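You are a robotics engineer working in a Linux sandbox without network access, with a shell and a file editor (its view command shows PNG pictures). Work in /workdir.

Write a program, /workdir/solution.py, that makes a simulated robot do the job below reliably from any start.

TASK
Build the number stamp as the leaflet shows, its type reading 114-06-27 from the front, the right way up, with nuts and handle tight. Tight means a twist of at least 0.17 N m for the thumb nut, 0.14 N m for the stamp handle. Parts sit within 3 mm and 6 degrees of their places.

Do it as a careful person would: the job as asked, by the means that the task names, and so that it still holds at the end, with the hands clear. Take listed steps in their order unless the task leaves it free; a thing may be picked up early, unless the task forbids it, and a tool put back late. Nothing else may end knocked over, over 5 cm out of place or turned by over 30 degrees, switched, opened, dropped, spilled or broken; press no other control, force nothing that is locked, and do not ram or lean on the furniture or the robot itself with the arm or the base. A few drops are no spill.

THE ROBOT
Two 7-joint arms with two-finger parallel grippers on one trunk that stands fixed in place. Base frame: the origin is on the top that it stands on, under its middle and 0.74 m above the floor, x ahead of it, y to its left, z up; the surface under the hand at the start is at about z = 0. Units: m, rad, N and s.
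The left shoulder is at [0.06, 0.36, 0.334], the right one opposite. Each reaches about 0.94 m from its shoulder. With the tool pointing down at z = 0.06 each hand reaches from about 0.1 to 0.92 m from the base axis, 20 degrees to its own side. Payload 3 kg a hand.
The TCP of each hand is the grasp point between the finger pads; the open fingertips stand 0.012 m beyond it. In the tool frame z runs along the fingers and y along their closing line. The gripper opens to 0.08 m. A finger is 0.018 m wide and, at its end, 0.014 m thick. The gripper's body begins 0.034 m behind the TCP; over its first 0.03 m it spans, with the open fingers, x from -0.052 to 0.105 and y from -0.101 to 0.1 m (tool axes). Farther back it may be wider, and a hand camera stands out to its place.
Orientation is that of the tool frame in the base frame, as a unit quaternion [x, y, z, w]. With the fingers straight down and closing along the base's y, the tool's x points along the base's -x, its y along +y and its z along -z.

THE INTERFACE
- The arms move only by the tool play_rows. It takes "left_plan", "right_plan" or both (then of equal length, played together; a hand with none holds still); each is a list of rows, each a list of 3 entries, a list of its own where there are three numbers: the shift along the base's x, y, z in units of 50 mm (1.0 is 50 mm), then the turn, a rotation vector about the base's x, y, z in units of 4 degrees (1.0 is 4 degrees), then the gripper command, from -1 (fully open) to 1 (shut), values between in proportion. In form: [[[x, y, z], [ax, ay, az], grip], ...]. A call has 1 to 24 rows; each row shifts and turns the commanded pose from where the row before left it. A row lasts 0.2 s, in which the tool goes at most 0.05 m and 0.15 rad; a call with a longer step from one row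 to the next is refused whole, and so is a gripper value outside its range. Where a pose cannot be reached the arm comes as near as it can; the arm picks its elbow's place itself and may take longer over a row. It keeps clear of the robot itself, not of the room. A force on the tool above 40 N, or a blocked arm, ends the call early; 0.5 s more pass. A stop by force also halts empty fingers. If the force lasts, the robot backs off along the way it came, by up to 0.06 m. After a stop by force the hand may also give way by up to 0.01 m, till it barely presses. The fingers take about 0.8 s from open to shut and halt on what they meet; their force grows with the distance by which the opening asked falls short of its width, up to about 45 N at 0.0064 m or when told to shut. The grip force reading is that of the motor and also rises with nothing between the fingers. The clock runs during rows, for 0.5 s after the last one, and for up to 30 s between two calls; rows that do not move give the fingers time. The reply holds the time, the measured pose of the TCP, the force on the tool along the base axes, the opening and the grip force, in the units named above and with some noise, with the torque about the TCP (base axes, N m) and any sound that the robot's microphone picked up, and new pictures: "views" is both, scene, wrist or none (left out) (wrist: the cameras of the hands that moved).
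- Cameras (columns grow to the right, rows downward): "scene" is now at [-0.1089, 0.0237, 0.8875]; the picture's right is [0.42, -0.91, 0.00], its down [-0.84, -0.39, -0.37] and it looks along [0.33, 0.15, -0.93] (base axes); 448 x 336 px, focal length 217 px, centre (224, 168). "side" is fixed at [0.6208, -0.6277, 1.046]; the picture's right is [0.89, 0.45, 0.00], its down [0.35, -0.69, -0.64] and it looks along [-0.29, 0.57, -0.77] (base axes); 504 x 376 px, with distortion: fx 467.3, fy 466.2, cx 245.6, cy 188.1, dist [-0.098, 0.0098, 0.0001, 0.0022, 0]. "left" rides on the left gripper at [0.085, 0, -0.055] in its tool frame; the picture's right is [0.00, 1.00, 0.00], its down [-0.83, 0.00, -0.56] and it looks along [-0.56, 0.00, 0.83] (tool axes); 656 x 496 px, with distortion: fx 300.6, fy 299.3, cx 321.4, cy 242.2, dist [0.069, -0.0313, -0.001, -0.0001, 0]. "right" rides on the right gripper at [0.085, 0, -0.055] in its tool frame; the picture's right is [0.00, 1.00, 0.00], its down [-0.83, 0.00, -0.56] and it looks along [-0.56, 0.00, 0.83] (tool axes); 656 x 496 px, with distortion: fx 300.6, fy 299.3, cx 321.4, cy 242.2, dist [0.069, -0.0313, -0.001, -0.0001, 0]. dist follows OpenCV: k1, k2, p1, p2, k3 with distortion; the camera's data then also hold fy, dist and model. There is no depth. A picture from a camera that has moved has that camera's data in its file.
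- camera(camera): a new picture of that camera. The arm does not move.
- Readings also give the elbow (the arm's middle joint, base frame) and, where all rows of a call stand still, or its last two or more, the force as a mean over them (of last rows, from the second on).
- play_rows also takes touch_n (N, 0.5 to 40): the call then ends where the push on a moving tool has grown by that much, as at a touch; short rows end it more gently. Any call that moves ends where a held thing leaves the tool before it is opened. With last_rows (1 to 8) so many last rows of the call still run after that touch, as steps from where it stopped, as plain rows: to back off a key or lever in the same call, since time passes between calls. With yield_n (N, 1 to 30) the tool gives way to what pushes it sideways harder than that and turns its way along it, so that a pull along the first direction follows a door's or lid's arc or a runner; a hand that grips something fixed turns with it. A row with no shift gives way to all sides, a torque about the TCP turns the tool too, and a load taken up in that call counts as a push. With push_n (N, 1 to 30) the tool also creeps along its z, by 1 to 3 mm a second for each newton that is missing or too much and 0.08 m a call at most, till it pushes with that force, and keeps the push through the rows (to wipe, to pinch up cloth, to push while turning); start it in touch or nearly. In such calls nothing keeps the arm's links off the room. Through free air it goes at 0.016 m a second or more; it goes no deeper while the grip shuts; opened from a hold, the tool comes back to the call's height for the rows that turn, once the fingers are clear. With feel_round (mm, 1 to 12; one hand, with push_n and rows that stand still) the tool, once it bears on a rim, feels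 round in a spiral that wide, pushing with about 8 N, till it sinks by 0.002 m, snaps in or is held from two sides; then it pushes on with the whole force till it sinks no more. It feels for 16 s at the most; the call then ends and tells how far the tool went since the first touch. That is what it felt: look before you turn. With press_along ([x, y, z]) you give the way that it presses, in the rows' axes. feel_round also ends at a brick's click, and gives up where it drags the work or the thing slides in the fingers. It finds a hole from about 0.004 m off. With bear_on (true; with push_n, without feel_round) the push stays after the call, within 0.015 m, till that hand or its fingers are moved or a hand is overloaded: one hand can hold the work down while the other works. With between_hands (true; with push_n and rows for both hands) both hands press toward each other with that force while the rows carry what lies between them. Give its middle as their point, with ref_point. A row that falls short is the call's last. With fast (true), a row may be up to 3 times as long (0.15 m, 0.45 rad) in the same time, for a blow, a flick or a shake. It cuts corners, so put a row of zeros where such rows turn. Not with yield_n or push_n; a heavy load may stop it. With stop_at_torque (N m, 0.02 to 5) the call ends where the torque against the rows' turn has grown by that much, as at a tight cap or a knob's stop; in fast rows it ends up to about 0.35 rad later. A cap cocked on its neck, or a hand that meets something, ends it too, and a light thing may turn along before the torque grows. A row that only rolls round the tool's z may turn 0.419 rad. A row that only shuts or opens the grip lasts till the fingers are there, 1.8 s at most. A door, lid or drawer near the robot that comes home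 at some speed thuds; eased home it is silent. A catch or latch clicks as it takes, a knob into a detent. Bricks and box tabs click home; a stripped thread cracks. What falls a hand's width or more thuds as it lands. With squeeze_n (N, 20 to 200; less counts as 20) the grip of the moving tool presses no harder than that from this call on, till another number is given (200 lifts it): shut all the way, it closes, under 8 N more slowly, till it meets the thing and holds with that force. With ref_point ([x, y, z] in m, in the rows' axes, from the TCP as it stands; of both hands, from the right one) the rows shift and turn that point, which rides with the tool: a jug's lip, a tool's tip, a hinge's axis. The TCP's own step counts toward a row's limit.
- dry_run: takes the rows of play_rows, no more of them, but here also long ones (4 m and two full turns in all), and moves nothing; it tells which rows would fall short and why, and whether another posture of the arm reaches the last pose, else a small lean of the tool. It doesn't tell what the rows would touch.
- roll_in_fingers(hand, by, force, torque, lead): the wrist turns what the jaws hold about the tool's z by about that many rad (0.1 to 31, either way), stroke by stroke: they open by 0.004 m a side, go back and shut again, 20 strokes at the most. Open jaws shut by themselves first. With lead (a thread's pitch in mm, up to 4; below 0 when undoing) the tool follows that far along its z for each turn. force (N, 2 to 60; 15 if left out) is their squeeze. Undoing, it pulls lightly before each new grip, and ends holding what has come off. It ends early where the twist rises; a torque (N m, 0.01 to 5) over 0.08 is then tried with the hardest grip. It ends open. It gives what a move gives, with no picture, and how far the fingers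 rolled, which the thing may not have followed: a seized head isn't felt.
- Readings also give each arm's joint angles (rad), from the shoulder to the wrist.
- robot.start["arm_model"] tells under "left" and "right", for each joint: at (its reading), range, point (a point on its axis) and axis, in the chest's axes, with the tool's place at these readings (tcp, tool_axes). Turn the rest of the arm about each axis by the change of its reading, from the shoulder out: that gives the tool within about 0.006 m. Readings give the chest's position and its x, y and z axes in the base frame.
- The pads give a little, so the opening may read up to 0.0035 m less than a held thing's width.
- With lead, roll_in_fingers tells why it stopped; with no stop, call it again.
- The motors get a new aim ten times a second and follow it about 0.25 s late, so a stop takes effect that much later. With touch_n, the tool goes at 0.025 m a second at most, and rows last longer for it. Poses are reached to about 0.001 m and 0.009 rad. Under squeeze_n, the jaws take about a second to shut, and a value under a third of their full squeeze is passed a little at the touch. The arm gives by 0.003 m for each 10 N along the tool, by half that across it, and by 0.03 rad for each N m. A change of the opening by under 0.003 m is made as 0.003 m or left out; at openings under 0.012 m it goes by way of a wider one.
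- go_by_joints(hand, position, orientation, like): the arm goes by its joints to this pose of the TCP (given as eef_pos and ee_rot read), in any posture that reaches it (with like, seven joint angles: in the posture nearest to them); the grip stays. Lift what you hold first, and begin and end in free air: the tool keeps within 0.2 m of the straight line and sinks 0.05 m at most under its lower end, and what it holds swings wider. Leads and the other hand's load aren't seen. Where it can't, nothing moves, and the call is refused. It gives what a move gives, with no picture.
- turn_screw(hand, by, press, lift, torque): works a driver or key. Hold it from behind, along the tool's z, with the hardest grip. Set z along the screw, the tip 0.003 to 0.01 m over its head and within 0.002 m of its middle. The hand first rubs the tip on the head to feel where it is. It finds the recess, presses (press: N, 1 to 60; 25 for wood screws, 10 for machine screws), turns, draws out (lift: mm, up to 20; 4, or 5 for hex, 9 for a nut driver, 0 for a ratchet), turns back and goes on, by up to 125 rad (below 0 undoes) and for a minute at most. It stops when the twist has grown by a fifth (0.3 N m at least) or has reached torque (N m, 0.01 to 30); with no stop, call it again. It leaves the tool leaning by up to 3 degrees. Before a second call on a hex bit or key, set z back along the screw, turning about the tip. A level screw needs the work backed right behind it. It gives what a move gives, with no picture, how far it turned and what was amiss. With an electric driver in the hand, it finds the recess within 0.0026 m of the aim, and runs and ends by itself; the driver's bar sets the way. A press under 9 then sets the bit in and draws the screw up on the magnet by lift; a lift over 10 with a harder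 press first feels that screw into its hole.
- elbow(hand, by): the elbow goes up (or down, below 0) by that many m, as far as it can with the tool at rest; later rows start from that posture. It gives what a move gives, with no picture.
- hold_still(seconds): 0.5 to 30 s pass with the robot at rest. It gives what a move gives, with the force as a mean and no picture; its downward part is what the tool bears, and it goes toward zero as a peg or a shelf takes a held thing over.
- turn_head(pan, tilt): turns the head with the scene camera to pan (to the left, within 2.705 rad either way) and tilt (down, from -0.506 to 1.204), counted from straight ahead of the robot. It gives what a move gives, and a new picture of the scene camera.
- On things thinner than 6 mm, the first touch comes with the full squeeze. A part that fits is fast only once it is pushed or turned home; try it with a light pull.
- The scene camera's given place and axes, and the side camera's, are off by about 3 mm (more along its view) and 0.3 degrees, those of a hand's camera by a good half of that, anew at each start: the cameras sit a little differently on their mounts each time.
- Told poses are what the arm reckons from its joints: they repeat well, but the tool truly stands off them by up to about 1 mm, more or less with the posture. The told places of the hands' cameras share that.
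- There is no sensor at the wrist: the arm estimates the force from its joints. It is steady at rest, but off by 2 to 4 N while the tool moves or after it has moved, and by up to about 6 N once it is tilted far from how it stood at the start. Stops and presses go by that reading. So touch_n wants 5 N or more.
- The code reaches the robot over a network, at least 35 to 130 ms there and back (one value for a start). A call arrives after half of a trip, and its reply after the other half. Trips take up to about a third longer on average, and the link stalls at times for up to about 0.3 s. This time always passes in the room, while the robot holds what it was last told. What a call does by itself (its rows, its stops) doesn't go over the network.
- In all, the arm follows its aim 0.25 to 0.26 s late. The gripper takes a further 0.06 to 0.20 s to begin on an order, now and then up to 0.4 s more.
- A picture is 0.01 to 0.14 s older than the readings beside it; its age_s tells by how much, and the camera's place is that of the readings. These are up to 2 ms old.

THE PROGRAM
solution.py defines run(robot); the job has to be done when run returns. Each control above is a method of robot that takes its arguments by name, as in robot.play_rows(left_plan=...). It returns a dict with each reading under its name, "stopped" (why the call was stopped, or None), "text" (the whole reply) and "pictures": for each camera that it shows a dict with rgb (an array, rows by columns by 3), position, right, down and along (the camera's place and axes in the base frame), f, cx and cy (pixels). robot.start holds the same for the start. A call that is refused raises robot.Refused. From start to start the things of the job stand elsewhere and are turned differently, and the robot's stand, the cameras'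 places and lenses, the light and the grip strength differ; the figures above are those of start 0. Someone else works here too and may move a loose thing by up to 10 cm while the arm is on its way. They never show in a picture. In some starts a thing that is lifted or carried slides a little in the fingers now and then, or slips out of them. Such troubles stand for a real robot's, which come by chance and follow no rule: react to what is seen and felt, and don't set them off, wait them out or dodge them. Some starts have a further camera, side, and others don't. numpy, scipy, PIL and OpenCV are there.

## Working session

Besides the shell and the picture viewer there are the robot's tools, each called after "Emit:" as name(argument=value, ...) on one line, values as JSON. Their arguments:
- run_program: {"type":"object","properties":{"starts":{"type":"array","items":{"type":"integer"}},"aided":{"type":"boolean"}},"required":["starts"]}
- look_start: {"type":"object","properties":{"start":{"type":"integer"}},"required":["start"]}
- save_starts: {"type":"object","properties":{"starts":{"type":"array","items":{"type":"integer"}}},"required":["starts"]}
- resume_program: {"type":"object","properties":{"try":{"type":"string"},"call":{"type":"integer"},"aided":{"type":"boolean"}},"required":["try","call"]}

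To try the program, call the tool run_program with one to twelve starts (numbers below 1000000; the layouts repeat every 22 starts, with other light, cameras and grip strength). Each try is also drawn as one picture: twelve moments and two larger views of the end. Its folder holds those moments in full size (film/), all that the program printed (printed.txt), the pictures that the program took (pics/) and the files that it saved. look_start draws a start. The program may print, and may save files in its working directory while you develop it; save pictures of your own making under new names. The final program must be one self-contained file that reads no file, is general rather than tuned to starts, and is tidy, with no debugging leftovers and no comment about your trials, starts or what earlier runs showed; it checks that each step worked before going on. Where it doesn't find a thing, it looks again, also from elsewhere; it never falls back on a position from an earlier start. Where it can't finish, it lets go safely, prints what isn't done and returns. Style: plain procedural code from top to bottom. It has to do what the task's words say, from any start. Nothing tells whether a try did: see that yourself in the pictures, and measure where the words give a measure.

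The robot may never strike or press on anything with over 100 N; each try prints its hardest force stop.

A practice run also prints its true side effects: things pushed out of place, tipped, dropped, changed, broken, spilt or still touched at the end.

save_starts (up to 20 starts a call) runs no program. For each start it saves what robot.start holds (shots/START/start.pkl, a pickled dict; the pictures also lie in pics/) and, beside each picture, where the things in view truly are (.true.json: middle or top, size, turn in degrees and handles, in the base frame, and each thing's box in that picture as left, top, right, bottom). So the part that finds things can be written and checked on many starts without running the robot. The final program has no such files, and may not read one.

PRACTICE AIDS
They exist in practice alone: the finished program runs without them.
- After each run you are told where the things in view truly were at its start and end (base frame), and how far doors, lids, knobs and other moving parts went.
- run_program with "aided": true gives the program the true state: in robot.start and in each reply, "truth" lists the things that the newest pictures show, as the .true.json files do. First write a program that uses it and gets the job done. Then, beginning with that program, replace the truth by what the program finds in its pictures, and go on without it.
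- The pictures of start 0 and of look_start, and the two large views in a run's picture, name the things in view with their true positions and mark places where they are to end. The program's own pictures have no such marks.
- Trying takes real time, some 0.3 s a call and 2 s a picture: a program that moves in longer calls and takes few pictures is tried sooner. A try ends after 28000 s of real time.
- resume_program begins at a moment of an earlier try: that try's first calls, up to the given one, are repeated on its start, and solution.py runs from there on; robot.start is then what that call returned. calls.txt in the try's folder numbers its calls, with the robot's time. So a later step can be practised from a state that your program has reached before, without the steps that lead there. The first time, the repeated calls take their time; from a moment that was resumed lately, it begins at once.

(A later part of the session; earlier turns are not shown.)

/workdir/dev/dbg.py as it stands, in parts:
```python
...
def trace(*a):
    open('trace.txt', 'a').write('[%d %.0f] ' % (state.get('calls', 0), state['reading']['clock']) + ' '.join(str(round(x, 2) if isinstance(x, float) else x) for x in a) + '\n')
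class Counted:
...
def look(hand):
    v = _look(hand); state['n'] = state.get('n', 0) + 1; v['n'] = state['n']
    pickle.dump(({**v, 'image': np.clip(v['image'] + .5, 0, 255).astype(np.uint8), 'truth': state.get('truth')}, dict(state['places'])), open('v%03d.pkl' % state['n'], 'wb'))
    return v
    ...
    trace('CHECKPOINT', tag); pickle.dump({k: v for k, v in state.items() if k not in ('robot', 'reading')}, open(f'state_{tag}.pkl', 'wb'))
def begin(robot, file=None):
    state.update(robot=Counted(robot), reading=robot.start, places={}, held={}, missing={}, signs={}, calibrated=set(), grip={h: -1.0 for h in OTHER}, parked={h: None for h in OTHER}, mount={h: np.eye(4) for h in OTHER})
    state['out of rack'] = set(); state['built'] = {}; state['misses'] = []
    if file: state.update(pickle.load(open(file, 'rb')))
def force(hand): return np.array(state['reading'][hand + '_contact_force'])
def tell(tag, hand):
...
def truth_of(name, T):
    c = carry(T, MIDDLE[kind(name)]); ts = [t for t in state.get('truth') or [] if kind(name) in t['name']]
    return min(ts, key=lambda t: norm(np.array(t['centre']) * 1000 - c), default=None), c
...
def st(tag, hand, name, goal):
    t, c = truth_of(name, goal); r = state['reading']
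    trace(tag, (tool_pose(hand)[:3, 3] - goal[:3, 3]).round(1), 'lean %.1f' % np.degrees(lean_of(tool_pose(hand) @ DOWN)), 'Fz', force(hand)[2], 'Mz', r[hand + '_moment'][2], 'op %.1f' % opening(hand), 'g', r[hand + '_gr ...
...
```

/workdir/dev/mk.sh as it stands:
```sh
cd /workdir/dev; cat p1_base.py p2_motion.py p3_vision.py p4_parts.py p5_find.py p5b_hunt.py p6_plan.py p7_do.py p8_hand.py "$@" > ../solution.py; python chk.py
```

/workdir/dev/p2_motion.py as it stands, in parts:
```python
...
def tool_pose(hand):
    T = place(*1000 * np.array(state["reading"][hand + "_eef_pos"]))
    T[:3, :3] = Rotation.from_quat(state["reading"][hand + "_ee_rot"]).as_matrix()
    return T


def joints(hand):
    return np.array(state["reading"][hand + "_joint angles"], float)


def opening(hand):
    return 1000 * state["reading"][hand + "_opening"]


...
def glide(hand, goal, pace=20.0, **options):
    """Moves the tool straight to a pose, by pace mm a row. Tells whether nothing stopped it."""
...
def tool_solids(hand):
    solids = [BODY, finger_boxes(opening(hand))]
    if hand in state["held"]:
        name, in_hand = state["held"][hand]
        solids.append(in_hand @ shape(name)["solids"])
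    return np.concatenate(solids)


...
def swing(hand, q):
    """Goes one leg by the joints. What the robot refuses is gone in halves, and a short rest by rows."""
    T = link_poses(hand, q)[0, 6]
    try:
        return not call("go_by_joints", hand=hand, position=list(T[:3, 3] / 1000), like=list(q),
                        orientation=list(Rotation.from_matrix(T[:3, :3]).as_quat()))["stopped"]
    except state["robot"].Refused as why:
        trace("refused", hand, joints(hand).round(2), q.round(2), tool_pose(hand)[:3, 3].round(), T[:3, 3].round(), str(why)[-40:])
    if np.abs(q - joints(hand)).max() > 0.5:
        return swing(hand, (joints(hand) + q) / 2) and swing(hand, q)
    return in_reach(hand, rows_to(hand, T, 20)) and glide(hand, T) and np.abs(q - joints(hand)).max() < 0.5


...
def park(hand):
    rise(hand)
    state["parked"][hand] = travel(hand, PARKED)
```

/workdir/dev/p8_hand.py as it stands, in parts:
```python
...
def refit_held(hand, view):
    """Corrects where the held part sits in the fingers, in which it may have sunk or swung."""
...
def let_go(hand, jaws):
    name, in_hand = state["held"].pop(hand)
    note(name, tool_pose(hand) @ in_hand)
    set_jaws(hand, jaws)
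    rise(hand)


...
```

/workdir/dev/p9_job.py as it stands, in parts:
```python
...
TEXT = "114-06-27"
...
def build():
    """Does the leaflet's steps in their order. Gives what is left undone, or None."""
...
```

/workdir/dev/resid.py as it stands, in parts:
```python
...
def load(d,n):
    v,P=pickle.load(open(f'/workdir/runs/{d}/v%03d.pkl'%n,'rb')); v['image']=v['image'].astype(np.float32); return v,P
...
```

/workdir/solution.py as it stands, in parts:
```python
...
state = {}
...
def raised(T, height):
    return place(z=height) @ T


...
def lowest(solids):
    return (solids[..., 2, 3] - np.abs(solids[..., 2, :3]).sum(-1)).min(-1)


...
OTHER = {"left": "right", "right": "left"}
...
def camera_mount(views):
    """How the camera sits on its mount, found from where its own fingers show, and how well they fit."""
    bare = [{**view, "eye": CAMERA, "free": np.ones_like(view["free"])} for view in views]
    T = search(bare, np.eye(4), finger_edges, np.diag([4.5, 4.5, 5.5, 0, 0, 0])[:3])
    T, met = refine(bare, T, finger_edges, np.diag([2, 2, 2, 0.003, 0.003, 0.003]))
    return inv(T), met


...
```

```bash
cd /workdir/dev && cat p6_plan.py p7_do.py
```

```text
# ---------------------------------------------------------------- choosing grasps

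TILTS = np.radians([0, 10, -10, 20, -20, 30, -30, 40, -40, 50, 60])
ACROSS, LENGTHWISE, ROUND = (0, 180), (90, 270), range(0, 360, 20)
ALONG = (0, 25, -25, 50, -50, 75, -75, 100, -100)
HOLDS = {  # the turns of the jaws in degrees, the width between them, places along the part, the fingertips' height, cost
    "frame": [(ACROSS, 32, ALONG[:3], 2, 0), (ACROSS, 32, ALONG[:3], 7.5, 0.1)],
    "end": [(ACROSS, 32, (STUD, -STUD), 7.5, 0), (LENGTHWISE, 14.6, (STUD, -STUD), 17, 0.3)],
    "type": [(ACROSS, 20, [0], 18, 0), (ACROSS, 20, [0], 25, 0.8), (LENGTHWISE, 14, [0], 18, 1.5), (LENGTHWISE, 14, [0], 25, 2.3)],
    "cover": [(ACROSS, 30, ALONG, -5, 0), (ACROSS, 30, ALONG, 0.5, 0.2), (range(0, 360, 30), 6, [0], 8.8, 4)],
    "nut": [(ROUND, 23, [0], 2.5, 0)],
    "handle": [(ROUND, 30, [0], 16, 0)],
}
TIPPING = {  # holds, as height and widths across y and x; the leans in degrees at which a part may be let go, best first
    "type": ([(29, 20, 14), (18, 20, 14), (9, 20, 14)], (0, 8, 90, 110, 130, 180)),
    "nut": ([(9.5, 23, 23), (6, 23, 23), (13, 23, 23)], (0, 12, 24, 90, 100, 110, 180)),
    "handle": ([(28, 30, 30), (5, 18, 18)], (0, 8, 75, 90, 105, 180)),
}


def is_fallen(name, T):
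    return lean_of(T) > {"frame": 0.3, "cover": 0.9}.get(name, 0.2)


def jaw_turns(name, T):
    """The turns about a fallen part's axis at which the jaws can be set on it."""
    if kind(name) == "type":
        return np.radians([0, 90, 180, 270])
    return np.arctan2(T[2, 1], T[2, 0]) + np.radians(range(0, 360, 180 if lean_of(T) < 2.8 else 45))


def clears_bench(tools, width):
    return (lowest(tools[:, None] @ BODY) > 3) & (lowest(tools[:, None] @ finger_boxes(width, 6)) > 0.2)


def grasps(name, T):
    """The ways to hold a part that has a pose, cheapest first: cost, the tool's pose in the part's axes, width."""
    found = []
    if is_fallen(name, T):
        middle, half = extent(name)
        pivots = [(place(z=z, yaw=turn), widths[k % 2]) for z, *widths in TIPPING[kind(name)][0] for k, turn in enumerate(jaw_turns(name, T))]
        pivots += [(place(*middle + T[:3, :3].T @ np.cross(T[:3, 2], [0, 0, aside])) @ spin(0, roll), 2 * half[2])
                   for roll in (np.pi / 2, -np.pi / 2) for aside in (0, 4, -4)]
        for (pivot, width), back in itertools.product(pivots, range(0, 11, 2)):
            holds = pivot @ spin(1, np.radians(range(0, 360, 4))) @ DOWN @ place(z=-back)
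            for G in holds[((T @ holds)[:, 2, 2] < -0.5) & (np.abs((T @ holds)[:, 2, 1]) < 0.5) & clears_bench(T @ holds, width)]:
                found.append((0.15 * (back + norm(pivot[:2, 3])) + 0.5 * lean_of(T @ G @ DOWN) + 3 * (T @ G)[2, 1] ** 2, G, width))
    else:
        for yaws, width, places, floor, cost in HOLDS[kind(name)]:
            for yaw, x, tilt in itertools.product(yaws, places, TILTS):
                G = place(x, 0, floor + FINGERTIP * np.cos(tilt) + 9 * abs(np.sin(tilt)), np.radians(yaw)) @ spin(1, tilt) @ DOWN
                found.append((cost + (x / 55) ** 2 + 2 * abs(tilt) + 2 * tilt ** 2, G, width))
    return sorted(found, key=lambda grasp: grasp[0])


def as_gripped(name, T):
    """The pose to which grasps refer: a cover that lies canted is taken with level jaws at its lower edge."""
    if name != "cover":
        return T
    roll = np.arcsin(T[2, 1])
    return raised(T @ spin(0, -roll), -min(15 * abs(np.sin(roll)), T[2, 3]))


def hover_above(tool, carried, solids):
    """The pose straight above a tool pose at which the hand and what it carries are free to travel."""
    lifts = np.arange(30.0, 130, 10)
    moving = np.array([raised(tool, lift) for lift in lifts])[:, None] @ carried
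    clear = (lowest(moving) >= LOOSE_TOP + 12) & (box_gap(moving, solids) >= 16)
    return raised(tool, lifts[clear.argmax()] if clear.any() else 70)


def access(name, hand, T, G, width, drops=(0,), onward=()):
    """How a hand can come to hold a part at a pose: least cost, postures above it, jaws' opening, drop, way out."""
    solids = obstacles(name)
    near = solids[np.array([point_gap(T[:3, 3], [solid]) for solid in solids]) < 260]
    for drop, (spare, margin) in itertools.product(drops, ((16, 3), (10, 1.5), (6, 1))):
        tool = raised(T, drop) @ G
        out = -tool[:3, 2] if name == "frame" and is_fallen(name, T) else np.array([0, 0, 1.0])
        path = np.array([place(*lift * out) @ tool for lift in (0, 15, 30)])[:, None]
        fingers, body = path @ finger_boxes(width, spare, margin), path @ BODY
        if (box_gap(fingers, near).min() > 0.2 and lowest(tool @ finger_boxes(width, spare)) > 0.2 and lowest(body).min() > 3
                and box_gap(body, np.concatenate([near, raised(T, drop) @ shape(name)["solids"]])).min() > 3
                and box_gap(path[:2] @ finger_boxes(width + spare), raised(T, drop) @ shape(name)["screens"]).min() > 0.2
                and box_gap(G @ finger_boxes(width + 2, spare), shape(name)["screens"]) > 0):
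            carried = np.concatenate([BODY, finger_boxes(width + spare), inv(G) @ shape(name)["solids"]])
            Q, costs = postures_along(hand, [hover_above(place(*20 * out[:2]) @ tool, carried, near), tool, *onward], solids)
            costs = costs + (16 - spare) / 15 + drop / 10
            return {"cost": costs.min(initial=np.inf), "Q": Q, "costs": costs, "jaws": width + spare, "drop": drop, "out": out}
    return {"cost": np.inf}


def is_barred(barred, hand, tool):
    """Whether this hand has failed at about this pose before."""
    return any(norm(shift) < 20 and norm(turn) < 0.4 for h, T in barred if h == hand for shift, turn in [difference(T, tool)])


def rolled(tool):
    """The poses that a wrist has to pass for a useful stroke."""
    return [tool @ spin(2, angle) for angle in (0.6, 0, -0.6)]


def plan_move(name, T, goals, barred=(), limit=12.0, drops=(0,), plumb=False):
    """The cheapest way for one hand to take a part from a pose to one of the goals, or None."""
    best, known, goals = None, {}, np.array(goals)
    for (cost, G, width), hand in itertools.product(grasps(name, T), OTHER):
        if cost + 0.6 > limit:
            break
        tool = as_gripped(name, T) @ G
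        fitting = goals[clears_bench(raised(goals @ G, max(drops)), width) & (np.abs((goals @ G)[:, 2, 1]) < 0.05)]
        if not len(fitting) or plumb and G[2, 2] > -0.999 or is_barred(barred, hand, tool):
            continue
        taking = access(name, hand, as_gripped(name, T), G, width)
        for goal in fitting if cost + taking["cost"] + 0.3 < limit else []:
            key = hand, width, (np.round(goal @ G, 1) + 0).tobytes()
            if key not in known:
                known[key] = access(name, hand, goal, G, width, drops, rolled(goal @ G) * plumb)
                known[key]["cost"] += np.inf if is_barred(barred, hand, goal @ G) else 0
            putting = known[key]
            if cost + taking["cost"] + putting["cost"] < limit:
                totals = cost + taking["costs"][:, None] + putting["costs"] + detour(putting["Q"], taking["Q"][:, None])
                if totals.min() < limit:
                    limit = totals.min() - 0.1
                    best = {"hand": hand, "G": G, "width": width, "start": T, "goal": goal, "take": taking, "put": putting,
                            "q": taking["Q"][totals.min(1).argmin()], "cost": limit}
    return best


def free_spots(name):
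    """Bare places on the bench where a part can be set down, the handiest first."""
    spots = [place(x, y, 0, -np.pi / 2) for x in range(200, 461, 20) for y in range(-400, 401, 20)]
    room = box_gap(np.array(spots)[:, None] @ shape(name)["solids"], obstacles(name), 60.0)
    handy = np.array([np.hypot(T[0, 3] - 370, T[1, 3] / 2) for T in spots]) - 5 * room
    found = []
    for k in np.argsort(handy):
        if room[k] > 22 and all(norm(spots[k][:2, 3] - T[:2, 3]) > 70 for T in found):
            found.append(spots[k])
    return found[:8]


def laid(name, spot, attitude):
    """The pose in which a part touches the bench at a spot when it has this attitude."""
    T = attitude.copy()
    T[:3, 3] = spot[:3, 3] - T[:3, :3] @ (extent(name)[0] * [0, 0, 1])
    return raised(T, -lowest(T @ shape(name)["screens"]))


def plan_relay(name, T, goals, barred, plumb):
    """A way to stand a part on the bench, at a place from which it can go on to one of the goals, or None."""
    for spot in free_spots(name):
        turned_spots = [spot @ spin(2, yaw) for yaw in np.radians(range(0, 360, 30 if kind(name) == "type" else 180))]
        turned_spots = [P for P in turned_spots if plan_move(name, P, goals, limit=5, plumb=plumb)]
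        plan = turned_spots and plan_move(name, T, turned_spots, barred)
        if plan:
            return plan
    return None


def plan_tipping(name, T, barred):
    """A way to turn a fallen part about the line between the jaws till it stands on the bench, or else lies there, or None."""
    for lean, spot in itertools.product(np.radians(TIPPING[kind(name)][1]), free_spots(name)[:5]):
        if lean < 1 or lean < lean_of(T) + 0.35 and norm(spot[:2, 3] - T[:2, 3]) > 50:
            attitudes = [spin(2, yaw) @ spin(1, lean) @ spin(2, -turn) for yaw in np.radians(range(0, 360, 30)) for turn in jaw_turns(name, T)]
            plan = plan_move(name, T, [laid(name, spot, attitude) for attitude in attitudes], barred, 8, (0, 3))
            if plan:
                return plan
    return None


def guiding(hand, G, width, path, cost, solids):
    """The plan for leading the frame along a path on the bench by one grasp. Its cost is infinite if that can't be done."""
    moving = (path @ G)[:, None] @ np.concatenate([BODY, finger_boxes(width, 10)])
    if box_gap(moving, solids).min() > 2:
        way = access("frame", hand, path[0], G, width, onward=path[2::2] @ G)
        if way["cost"] < np.inf:
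            return {"hand": hand, "G": G, "width": width, "take": way, "put": way, "path": path, "goal": path[-1],
                    "q": way["Q"][way["costs"].argmin()], "cost": cost + way["cost"]}
    return {"cost": np.inf}


def trail(T, end, heading, length):
    """The poses, 20 mm apart, of the frame as it trails behind an end that is pulled in a straight line."""
    start = carry(T, [end, 0, 0])
    angle = yaw_of(spin(2, -heading) @ T @ spin(2, np.pi * (end < 0)))
    return np.array([place(*start, heading) @ place(gone, yaw=2 * np.arctan(np.tan(angle / 2) * np.exp(-gone / 150)))
                     @ place(-abs(end)) @ spin(2, np.pi * (end < 0)) for gone in range(0, length + 1, 20)])


def plan_drag(T, goals, barred):
    """A way to pull the frame, which is too heavy to lift by an end, to where its middle can be gripped, or None."""
    solids, posts = obstacles("frame"), np.vstack([MAST[:1], foot_balls("left"), foot_balls("right")])
    best = {"cost": np.inf}
    for length, end, heading in itertools.product((80, 140, 200, 260), (STUD, -STUD), np.radians(range(0, 360, 20))):
        path = trail(T, end, heading, length)
        swept = path[1:, None] @ shape("frame")["solids"]
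        if (length / 200 > best["cost"] or box_gap(swept, solids).min() < 6 or path[:, 0, 3].min() < min(T[0, 3], 60) - 10
                or (point_gap(posts[:, :3] * [1, 1, 0], swept[:, 0]) < posts[:, 3] + 6).any()):
            continue
        onward = plan_move("frame", path[-1], goals, limit=min(4, best["cost"] - length / 200))
        for (cost, G, width), hand in itertools.product(grasps("end", T) if onward else [], OTHER):
            cost += length / 200 + onward["cost"] - 3
            if G[0, 3] == end and cost < best["cost"] and not is_barred(barred, hand, T @ G):
                best = min(best, guiding(hand, G, width, path, cost, solids), key=lambda plan: plan["cost"])
    return best if "path" in best else None


def rolling(T, lean, solids):
    """The poses of the frame as it is rolled about its length, over whatever is in the way, till it has this lean."""
    roll = np.arctan2(T[2, 1], T[2, 2])
    path, lifts = [T], np.arange(40.0, -30, -1)
    for angle in np.linspace(0, np.sign(roll) * lean - roll, 9)[1:]:
        P = place(*15 * angle * np.cross(T[:3, 0], [0, 0, 1])) @ T @ place(z=7) @ spin(0, angle) @ place(z=-7)
        moving = np.array([raised(P, lift) for lift in lifts])[:, None] @ shape("frame")["solids"]
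        path.append(raised(P, lifts[np.argmax((lowest(moving) < 0) | (box_gap(moving, solids, 1.0) < 0))] + 1.5))


def plan_roll(T, barred):
    """A way to roll the fallen frame by one of its posts till it drops back onto its bottom, or None."""
    solids, ways = obstacles("frame"), []
    for lean in np.arange(0, min(lean_of(T) - 0.2, 1.0), 0.3):
        path = rolling(T, lean, solids)
        for end, z, side, tilt, back in itertools.product((STUD, -STUD), (26, 29, 32), (1, -1), range(0, 360, 6), (0, 4, 8)):
            G = place(end, 0, z, side * np.pi / 2) @ spin(1, np.radians(tilt)) @ DOWN @ place(z=-back)
            if (path @ G)[:, 2, 2].max() < -0.45 and clears_bench(path @ G, 14.6).all():
                ways.append((lean + (z - 26 + back) / 10 + ((path @ G)[[0, -1], 2, 0] ** 2).sum(), G, path))
    best = {"cost": np.inf}
    for (cost, G, path), hand in itertools.product(sorted(ways, key=lambda way: way[0]), OTHER):
        if cost + 1 < best["cost"] and not is_barred(barred, hand, T @ G):
            best = min(best, guiding(hand, G, 14.6, path, cost, solids), key=lambda plan: plan["cost"])
    return best if "path" in best else None


# ---------------------------------------------------------------- looking round

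SURVEY = {"left": [(230, 480, 400), (380, 300, 430), (380, 60, 430), (200, 150, 400)],
          "right": [(230, -480, 400), (380, -300, 430), (200, -170, 400)]}
CONVINCING = {"type": 0.7, "nut": 1.1, "handle": 2.0, "frame": 1.0, "cover": 0.8}  # scores that only the part itself gets
THINGS = ("leaflet", "jig", "rack", "frame", "rest", "cover", "handle", "nut 1", "nut 2")


def looking_at(x, y, distance, yaw=0.0, slant=0.0):
    """The tool's pose that points its camera at a place on the bench."""
    return place(x, y, 0, yaw) @ spin(1, -slant) @ place(z=distance) @ spin(1, 0.598) @ DOWN @ place(-85, 0, 55)


def clear_the_way():
    for hand in OTHER:
        T = tool_pose(hand)
        glide(hand, raised(T, max(0, 345 - T[2, 3])))
        glide(hand, place(min(0, 480 - T[0, 3])) @ tool_pose(hand))
    for hand in sorted(OTHER, key=lambda h: tool_pose(h)[1, 3] * MIRROR[h]):
        park(hand)


def calibrate(hand):
    views = []
    for width in (16, 46, 80):
        set_jaws(hand, width)
        views.append(look(hand))
    state["mount"][hand], met = camera_mount(views)
    state["calibrated"].add(hand)
    trace("mount", hand, state["mount"][hand][:3, 3], met)


def view_from(hand, T):
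    """A list with the view from a pose of the tool, empty if the hand can't get there."""
    if not go_to(hand, T):
        return []
    if hand not in state["calibrated"]:
        calibrate(hand)
    if opening(hand) < 75:
        set_jaws(hand, 80)
    return [look(hand)]


def wide_views():
    hands = sorted(SURVEY, key=lambda hand: bool(state["parked"][hand]))
    return [view for hand in hands for point in SURVEY[hand] for view in view_from(hand, looking_at(*point))]


def close_views(point, count=3):
    """Views down on a place from near by and from different sides, with whichever hand gets there."""
    x, y = np.clip(point[:2], (130, -640), (480, 640))
    hands = sorted(OTHER, key=lambda h: y * MIRROR[h] + 150 * bool(state["parked"][h]))
    views = []
    for (distance, slant), hand, yaw in itertools.product(((225, 0.42), (300, 0.7), (340, 0.25)), hands, (0, 120, -120, 60, -60, 180)):
        if len(views) < count:
            views += view_from(hand, looking_at(x, y, distance, np.radians(yaw), slant))
    return views


def middle_of(name, T):
    return carry(T, extent(name)[0])


def note(name, T):
    """Keeps a thing's pose; the fronts of the jig and the rack are the sides that face the robot."""
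    state["places"][name] = T @ spin(2, np.pi * (name in ("jig", "rack") and T[1, 0] > 0))
    state["missing"].pop(name, None)


def lose(name):
    state["missing"][name] = state["places"].pop(name)


def read_rack(views):
    """Notes the type that stand in the rack's pockets, with their signs."""
    for k, pocket in enumerate(POCKETS):
        name = f"type {k}"
        if name not in state["out of rack"]:
            T, _ = fit(name, views, state["places"]["rack"] @ pocket, (3, 3, 0, 0, 0, 0), (2, 2, 0, 0, 0, 0.03))
            sign, match, T = read_label(views, T)
            trace("type", k, sign, round(match, 2))
            if match > 0.55:
                note(name, T)
                state["signs"][name] = sign
            elif name in state["places"]:
                lose(name)


def survey():
    """Finds the things on the bench. What doesn't show at first is looked for from elsewhere."""
    views = wide_views()
    state["bench"] = bench_region(views)
    for name in THINGS:
        T = find(name, views, state["bench"])
        if T is not None:
            note(name, T)
    for name in ("jig", "rack", "frame", "cover", "handle", "nut 1", "nut 2"):
        if name not in state["places"] and not locate(name):
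            return name
    read_rack(close_views(state["places"]["rack"][:3, 3], 2) or views)
    return None


def search_places(name):
    """Sets of views, each with the region that it covers: round where a part was last, then everywhere."""
    if name in state["missing"]:
        last = middle_of(name, state["missing"][name])
        yield close_views(last), region_about(last, 170)
    yield wide_views(), state["bench"]
    for point in itertools.product((400, 230), (0, 280, -280, 540, -540)):
        yield close_views(point, 2), region_about(point, 190)


def inspect(name, T):
    """Looks closely where a part seems to be. Gives how sure it is to be there, 1 being just enough, and its pose."""
    point = middle_of(name, T)
    views = close_views(point, 4)
    if not views:
        return 0.0, T
    score, T = hunt(name, views, region_about(point, extent(name)[1].max() + 15))[0]
    T, met = polish(name, views, T)
    misses = sum(norm(middle_of(name, T) - miss) < 15 for miss in state["misses"])
    trace("inspect", name, [v["n"] for v in views], score, float(met), middle_of(name, T), np.degrees(lean_of(T)), misses, "TRUE", true_near(name, T))
    return score / CONVINCING[kind(name)] * min(met / 0.6, 1) * 0.8 ** misses, T


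def locate(name):
    """Looks for a thing till it is found. Tells whether it was."""
    best, best_pose = 0.0, None
    for stage, (views, region) in enumerate(search_places(name)):
        if name in ("jig", "rack") or kind(name) == "type" and name not in state["out of rack"]:
            holder = "jig" if name == "jig" else "rack"
            T = find(holder, views, region)
            if T is not None:
                note(holder, T)
                read_rack(views * (holder == "rack"))
            if name in state["places"]:
                return True
        found = hunt(name, views, region)[:3] if views and kind(name) in CONVINCING else []
        trace("hunt", name, stage, [v["n"] for v in views], [(round(score, 2), middle_of(name, T).round()) for score, T in found])
        for score, T in found:
            if best < 1.3 and score > 0.5 * CONVINCING[kind(name)]:
                best, best_pose = max((best, best_pose), inspect(name, T), key=lambda found: found[0])
        if best > (1.3, 1.0, 0.85)[min(stage, 2)]:
            note(name, best_pose)
            return True
    return False
```

```bash
cd /workdir/dev && cat p8_hand.py; cat tr.sh sm.sh; cat chk.py
```

```text
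# ---------------------------------------------------------------- handling parts

def shows(name, view, T, met):
    """Whether a view bears out that a part is at a fitted pose: by its edges, and by its label or colour."""
    if is_fallen(name, T) or name == "cover":
        return met > 0.45
    if kind(name) == "type":
        return met > 0.5 and read_label([view], T)[1] > 0.55
    z, _, _, (x0, x1, y0, y1) = LOOKS[kind(name)][:4]
    x, y = np.meshgrid(np.linspace(x0, x1, 12), np.linspace(y0, y1, 6))
    colour = likeness([view], carry(T, np.stack([x, y, 0 * x + z], 2)), name).mean()
    trace("colour", name, float(colour))
    return met > 0.45 and colour > 0.08


def shift_to_fit(name, view, T, reach):
    """Fits a part that may have been shifted by up to reach and turned a little, but not lifted or tipped."""
    turn = 0 if kind(name) in SCREWED and not is_fallen(name, T) else 0.006 * reach
    return fit(name, [view], T, (reach, reach, 0, 0, 0, turn), (3, 3, 0, 0, 0, turn))


def sight(name, hand):
    """Looks at a part that is thought to be at its known place. Tells whether it is."""
    view = look(hand)
    T, met = shift_to_fit(name, view, state["places"][name], 7)
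    if not shows(name, view, T, met):
        trace("not sighted", name, float(met), view["n"])
        state["misses"].append(middle_of(name, T))
        lose(name)
        return False
    if kind(name) == "type" and not is_fallen(name, T):
        sign, _, T = read_label([view], T)
        if sign != state["signs"][name] and name in state["out of rack"]:
            lose(name)
            name = f"type {len(POCKETS) + len(state['signs'])}"
            state["out of rack"].add(name)
        state["signs"][name] = sign
    note(name, T)
    return True


def refit_held(hand, view):
    """Corrects where the held part sits in the fingers, in which it may have sunk or swung."""
    name, in_hand = state["held"][hand]
    tool, long = view["tool"], name in LONG
    pads = place(*tool[:3, 3], np.arctan2(-tool[0, 1], tool[1, 1]))
    turn, sway = 0.01 * (kind(name) not in SCREWED), 0.03 * (name == "handle")
    T, met = fit(name, [view], tool @ in_hand, (0,) * 6, (0.3 * long, 1, 1, turn, turn, turn), pads)
    if met < 0.7:
        slid, slid_met = fit(name, [view], tool @ in_hand, (6 * long, 0, 7, 4 * sway, 0.2, 0), (2 * long, 1, 2, 0.01 + sway, 0.05, turn), pads)
        slid_met > met + 0.1 and trace("slid?", float(met), float(slid_met), (inv(tool) @ slid)[:3, 3] - in_hand[:3, 3], np.degrees(lean_of(slid)))
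        if slid_met > met + 0.2:
            T = slid
    state["held"][hand], view["held"][name] = (name, inv(tool) @ T), T
    held_truth(hand, view, met)


def come_over(hand, way):
    """Takes the arm to the handiest of the postures from which it can come down in a way that was planned."""
    return travel(hand, way["Q"][np.argmin(way["costs"] + detour(way["Q"], joints(hand)))])


def let_go(hand, jaws):
    name, in_hand = state["held"].pop(hand)
    note(name, tool_pose(hand) @ in_hand)
    set_jaws(hand, jaws)
    rise(hand)


def take(name, plan):
    """Picks a part up as planned. Tells whether it is in the hand, or None where the plan is not to blame."""
    hand, G, planned, sign = plan["hand"], plan["G"], state["places"][name], state["signs"].get(name)
    set_jaws(hand, plan["take"]["jaws"])
    if not travel(hand, plan["q"]):
        return False
    if not sight(name, hand):
        return False
    if name not in state["places"] or state["signs"].get(name) != sign:
        return None
    T = state["places"][name]
    shift, turn = difference(planned, T)
    if norm(shift) > 8 or norm(turn) > 0.15:
        return None
    if not in_reach(hand, rows_to(hand, as_gripped(name, T) @ G, 8)):
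        trace("out of reach")
        return False
    glide(hand, place(*18 * plan["take"]["out"]) @ as_gripped(name, T) @ G, 8)
    closer, met = shift_to_fit(name, look(hand), T, 2)
    T = as_gripped(name, closer if met > 0.45 else T)
    if glide(hand, place(*3 * plan["take"]["out"]) @ T @ G, 8, touch_n=8):
        glide(hand, T @ G, 2, touch_n=6)
    shift, turn = difference(T @ G, tool_pose(hand))
    trace("at grasp", shift, np.degrees(turn))
    if norm(shift) > 3.5 or norm(turn) > 0.06:
        return False
    set_jaws(hand, 0)
    stand(hand, 3)
    if abs(opening(hand) - plan["width"]) > 3.5:
        trace("bad grip", opening(hand))
        set_jaws(hand, plan["take"]["jaws"])
        state["misses"].append(middle_of(name, T))
        lose(name)
        return False
    turn = 0 if kind(name) in SCREWED else 0.02
    T, _ = fit(name, [look(hand)], T, (0,) * 6, (1.5, 1.5, 0, 0, 0, turn))
    in_hand = inv(tool_pose(hand)) @ T
    state["held"][hand] = name, in_hand
    state["out of rack"].add(name)
    del state["places"][name]
    if "path" not in plan:
        rise(hand)
    return hand in state["held"] or None


def refit_host(host, view):
    T, met = fit(host, [view], state["places"][host], (3, 3, 0, 0, 0, 0.01), (2, 2, 0.3 * (host == "frame"), 0, 0, 0.01))
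    if met > 0.4:
        state["places"][host] = T
        state["places"].update({name: T @ seat for name, seat in state["built"].items()})
    return met > 0.4


def line_up(hand, host, seat, height):
    """Looks at the held part and its host and moves it to a height over its seat. Gives the tool's pose at the seat, or None."""
    view = look(hand)
    refit_held(hand, view)
    name, in_hand = state["held"][hand]
    if name != "frame":
        refit_host(host, view)
    aim = state["places"][host] @ seat @ inv(in_hand)
    if kind(name) in SCREWED and lean_of(view["held"][name]) > 0.06:
        return None
    return aim if in_reach(hand, rows_to(hand, aim, 6)) and glide(hand, raised(aim, height), 6) else None


def insert(hand, host, seat, entry):
    """Lowers the held part onto a seat, given in its host's axes, which it enters from this height."""
    for attempt in range(4):
        for height in (entry + 7, entry + 2):
            aim = line_up(hand, host, seat, height) if hand in state["held"] else None
            if aim is None:
                trace("can't line up")
                return False
        if entry < 5 or glide(hand, raised(aim, 3), 2, touch_n=7):
            glide(hand, raised(aim, -2.5), 1, touch_n=7)
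        tell("down", hand); trace("err", difference(aim, tool_pose(hand))[0], np.degrees(difference(aim, tool_pose(hand))[1]))
        if attempt and hand in state["held"] and tool_pose(hand)[2, 3] > aim[2, 3] + 2.5:
            stand(hand, 5, push_n=6, feel_round=3, press_along=[0, 0, -1])
            tell("felt", hand); trace("err", difference(aim, tool_pose(hand))[0])
        if tool_pose(hand)[2, 3] < aim[2, 3] + 2.5:
            return hand in state["held"]
        glide(hand, raised(aim, entry + 7), 4)
    return False


def set_down(hand, plan):
    """Puts the held part on the bench: where a relay was planned, else on any bare place that the hand can get to."""
    name, in_hand = state["held"][hand]
    fallen = is_fallen(name, plan["start"])
    attitude = plan["start"] if fallen else spin(2, yaw_of(tool_pose(hand) @ in_hand))
    goals = [laid(name, spot, spin(2, turn) @ attitude) for spot in free_spots(name) for turn in (0, 0.8, -0.8, 1.6, -1.6)]
    for goal in [plan["goal"]] * ("direct" not in plan) + goals:
        way = access(name, hand, goal, plan["G"], plan["width"], (0, 3, 6, 11, 16))
        if way["cost"] < np.inf and box_gap(goal @ shape(name)["solids"], obstacles()) > 5 and come_over(hand, way):
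            refit_held(hand, look(hand))
            aim = raised(goal, way["drop"]) @ inv(state["held"][hand][1])
            if in_reach(hand, rows_to(hand, aim, 8)):
                if glide(hand, raised(aim, 14), 8):
                    glide(hand, raised(aim, -2), 2, touch_n=6)
                if hand in state["held"]:
                    let_go(hand, way["jaws"])
                    note(name, place(*state["places"][name][:2, 3], 0, yaw_of(goal)))
                    if fallen:
                        lose(name)
        if hand not in state["held"]:
            return


def drag(hand, plan):
    """Leads the held frame along the bench as planned."""
    offset = place(*difference(plan["path"][0] @ plan["G"], tool_pose(hand))[0])
    for goal in offset @ plan["path"][1:] @ plan["G"]:
        if not (hand in state["held"] and in_reach(hand, rows_to(hand, goal, 7)) and glide(hand, goal, 7)):
            break
    if hand in state["held"]:
        let_go(hand, plan["put"]["jaws"])
        if lean_of(plan["path"][0]) > 0.05:
            lose("frame")


def is_seated(name, hand, goal):
    """Looks whether a part sits at its goal, a type with its sign the right way up, and notes its pose."""
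    view = look(hand)
    if kind(name) == "type":
        sign, match, T = read_label([view], goal, 3)
        seated = sign == state["signs"][name] and match > 0.55 and np.allclose(T, goal)
        trace("seated", name, seated, sign, float(match))
    else:
        T, met = fit(name, [view], goal, (2, 2, 0, 0, 0, 0), (2, 2, 2, 0.02, 0.02, 0.03))
        shift, turn = difference(goal, T)
        seated = shows(name, view, T, met) and np.abs(shift).max() < 2.4 and norm(turn) < 0.07
        trace("seated", name, seated, shift, np.degrees(turn), float(met))
    note(name, place(*T[:2, 3], goal[2, 3], yaw_of(T)))
    if not seated:
        lose(name)
    return seated


def plan_step(name, goals, barred, plumb):
    """A part's next move: straight to one of its goals where that is handy, else to a better place on the bench."""
    T = state["places"][name]
    if is_fallen(name, T):
        return plan_roll(T, barred) if name == "frame" else None if name == "cover" else plan_tipping(name, T, barred)
    plan = None if name == "cover" and abs(T[2, 1]) > 0.05 else plan_move(name, T, goals, barred, 5.5, plumb=plumb)
    if plan:
        return {**plan, "direct": True}
    plans = [plan_relay(name, T, goals, barred, plumb)]
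    if name == "frame" and not (plans[0] and plans[0]["cost"] < 4):
        plans.append(plan_drag(T, goals, barred))
    return min(filter(None, plans), key=lambda plan: plan["cost"], default=None)


def deliver(name, host, seats, entry, finish, plumb=False):
    """Brings a part to one of its seats on a host, by way of the bench where need be, and finishes it there."""
    barred, sign = [], state["signs"].get(name)
    for _ in range(state.get('tries', 12)):
        if name not in state["places"] and not locate(name) or state["signs"].get(name) != sign:
            return False
        T, plan = state["places"][name], plan_step(name, [state["places"][host] @ seat for seat in seats], barred, plumb)
        if not plan:
            trace("no plan", name, T[:3].ravel())
            lose(name)
            barred.clear()
            continue
        hand, seat, direct = plan["hand"], inv(state["places"][host]) @ plan["goal"], "direct" in plan
        trace("=====", name, sign, "direct" if direct else "drag" if "path" in plan else "relay %.0f->%.0f" % (np.degrees(lean_of(T)), np.degrees(lean_of(plan["goal"]))), hand, plan["cost"], plan["G"][:3].ravel(), plan["take"]["jaws"], plan["put"]["jaws"], T[:3, 3])
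        if direct and name in LONG and come_over(hand, plan["put"]):
            refit_host(host, look(hand))
        taken = take(name, plan)
        if taken is False:
            barred.append((hand, as_gripped(name, T) @ plan["G"]))
        elif taken and "path" in plan:
            drag(hand, plan)
        elif taken and direct:
            fitted = come_over(hand, plan["put"]) and insert(hand, host, seat, entry)
            if fitted and finish(name, plan, state["places"][host] @ seat):
                if host == "frame":
                    state["built"][name] = seat
                    note(name, state["places"][host] @ seat)
                return True
            if hand in state["held"] or fitted and plumb:
                barred.append((hand, plan["goal"] @ plan["G"]))
        rise(hand)
        if hand in state["held"]:
            set_down(hand, plan)
        if hand in state["held"]:
            return False
    return False


def leave(name, plan, goal):
    let_go(plan["hand"], plan["put"]["jaws"])
    return is_seated(name, plan["hand"], goal)
d=${1:-$(ls -dt /workdir/runs/* | head -1)}; case $d in /*) ;; *) d=/workdir/runs/$d;; esac; echo $d
grep -v -e 'STOP play_rows stopped in row.*changed by as much' -e 'travel True' -e '] refused' -e '] mount' -e '] colour' -e '] find' -e '] type' $d/trace.txt | sed -e 's/left joints allow[^/]*//; s/right joints allow[^/]*//; s/the force on the tool changed by as much as was asked.*/TOUCH/; s/  */ /g; s/\[ /[/g; s/ \]/]/g'
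for r in "$@"; do sh /workdir/dev/tr.sh $r | grep -e runs/ -e '=====.*relay' -e 'screwed.*False' -e RESULT -e '] no ' -e 'STOP' -e HELD -e LOST -e 'slid?' -e 'seated.*False' -e 'bad grip' -e felt | grep -v -e 'torque asked' -e 'it sank' | cut -c1-${W:-170}; done
import ast, builtins, sys, symtable
src=open('/workdir/solution.py').read(); top=symtable.symtable(src,'s','exec')
known={s.get_name() for s in top.get_symbols() if s.is_assigned() or s.is_imported() or s.is_namespace()}|set(dir(builtins)); used=set()
def walk(t):
    for s in t.get_symbols():
        if s.is_referenced() and (s.is_global() or t is top):
            used.add(s.get_name())
            if s.get_name() not in known: print('UNDEFINED',s.get_name(),'in',t.get_name())
    for c in t.get_children(): walk(c)
walk(top)
if len(sys.argv)>1: print('unused',known-used-set(dir(builtins)))
```

```bash
cd /workdir/dev && python - <<'EOF'
import re
p=open('p9_job.py').read()
p+='''

def abandon(hand):
    """Lowers what a hand still holds till it touches, and lets go of it."""
    name, in_hand = state["held"][hand]
    T = tool_pose(hand)
    glide(hand, raised(T, -lowest(T @ tool_solids(hand))), 5, touch_n=6)
    if hand in state["held"]:
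        let_go(hand, opening(hand) + 12)


def run(robot):
    state.update(robot=robot, reading=robot.start, places={}, missing={}, misses=[], held={}, signs={}, built={},
                 taken=set(), calibrated=set(), grip=dict.fromkeys(OTHER, -1.0), parked=dict.fromkeys(OTHER),
                 mount=dict.fromkeys(OTHER, np.eye(4)))
    begin(robot)
    try:
        undone = build()
    except robot.Refused as why:
        undone = f"the stamp is unfinished, as the robot refused a move: {why}"
    trace("RESULT", undone)
    print(f"Not done: {undone}." if undone else f"The stamp is built and reads {TEXT}.")
    for hand in list(state["held"]):
        abandon(hand)
    for hand in OTHER:
        if not state["parked"][hand]:
            park(hand)
'''
p=p.replace('''    name, in_hand = state["held"][hand]
    T = tool_pose(hand)
    glide(hand, raised(T, -lowest''','''    T = tool_pose(hand)
    glide(hand, raised(T, -lowest''')
open('p9_job.py','w').write(p)
for f in ['p7_do.py','p8_hand.py','dbg.py']:
    s=open(f).read()
    s=s.replace('state["out of rack"]','state["taken"]').replace("state['out of rack']","state['taken']")
    open(f,'w').write(s)
s=open('dbg.py').read()
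a=s.index('def begin('); b=s.index('def force(')
s=s[:a]+'''def begin(robot, file=None):
    state.update(robot=Counted(robot), reading=robot.start, places={}, held={}, missing={}, signs={}, calibrated=set(), grip={h: -1.0 for h in OTHER}, parked={h: None for h in OTHER}, mount={h: np.eye(4) for h in OTHER})
    state['taken'] = set(); state['built'] = {}; state['misses'] = []
    if file: state.update(pickle.load(open(file, 'rb')))
'''+s[b:]
s=s.replace("t, c = truth_of(name, goal); r = state['reading']","t, c = truth_of(name, goal); r = state['reading']; t = t or dict(centre='', yaw='', tilt='')")
open('dbg.py','w').write(s)
s=open('p8_hand.py').read()
s=s.replace('''def refit_held(hand, view):
    """Corrects where the held part sits in the fingers, in which it may have sunk or swung."""''','''def refit_held(hand, view, upright=True):
    """Corrects where the held part sits in the fingers. One that was taken upright is also tried as sunk or swung."""''')
s=s.replace("    if met < 0.7:\n        slid,","    if upright and met < 0.7:\n        slid,")
s=s.replace("refit_held(hand, look(hand))\n            aim = raised(goal, way","refit_held(hand, look(hand), not fallen)\n            aim = raised(goal, way")
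s=s.replace("for _ in range(state.get('tries', 12)):","for _ in range(12):")
open('p8_hand.py','w').write(s)
s=open('p2_motion.py').read()
s=s.replace('''    except state["robot"].Refused as why:
        trace("refused", hand, joints(hand).round(2), q.round(2), tool_pose(hand)[:3, 3].round(), T[:3, 3].round(), str(why)[-40:])
    if np.abs(q - joints(hand)).max() > 0.5:
        return swing(hand, (joints(hand) + q) / 2) and swing(hand, q)
''','''    except state["robot"].Refused:
        trace("refused", hand, joints(hand).round(2), q.round(2), tool_pose(hand)[:3, 3].round(), T[:3, 3].round())
        if np.abs(q - joints(hand)).max() > 0.5:
            return swing(hand, (joints(hand) + q) / 2) and swing(hand, q)
''')
open('p2_motion.py','w').write(s)
EOF
cat > final.py <<'EOF'
"""Builds the plain program from the dev files: drops the debugging lines."""
import re, subprocess, sys
files='p1_base p2_motion p3_vision p4_parts p5_find p5b_hunt p6_plan p7_do p8_hand p9_job'.split()
src=''.join(open(f'/workdir/dev/{f}.py').read() for f in files)
drop=re.compile(r'\s*(trace|tell|st|checkpoint|held_truth|begin)\(|.* and trace\(')
out='\n'.join(l for l in src.split('\n') if not drop.match(l))
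out=out.replace('state["mount"][hand], met = camera_mount(views)','state["mount"][hand], _ = camera_mount(views)')
compile(out,'s','exec')
open('/workdir/solution.py','w').write(out)
subprocess.run(['python','/workdir/dev/chk.py','u'])
EOF
python final.py; wc -l ../solution.py; grep -n -e trace -e 'tell(' -e truth ../solution.py; sh mk.sh p9_job.py dbg.py; tail -5 ../solution.py; df -h /workdir | tail -1; du -sh /workdir/runs
```

```text
unused {'run', '_'}
1868 ../solution.py
            if u > 1: _travel(hand, goal)
            elif u > 0: swing(hand, joints(hand) + u * (route[0] - joints(hand)))
            if hand in state['held']: let_slip(hand)
            return False
    return _travel(hand, goal)
/dev/vda        252G  8.4G   73G  11% /
6.6G	/workdir/runs
```

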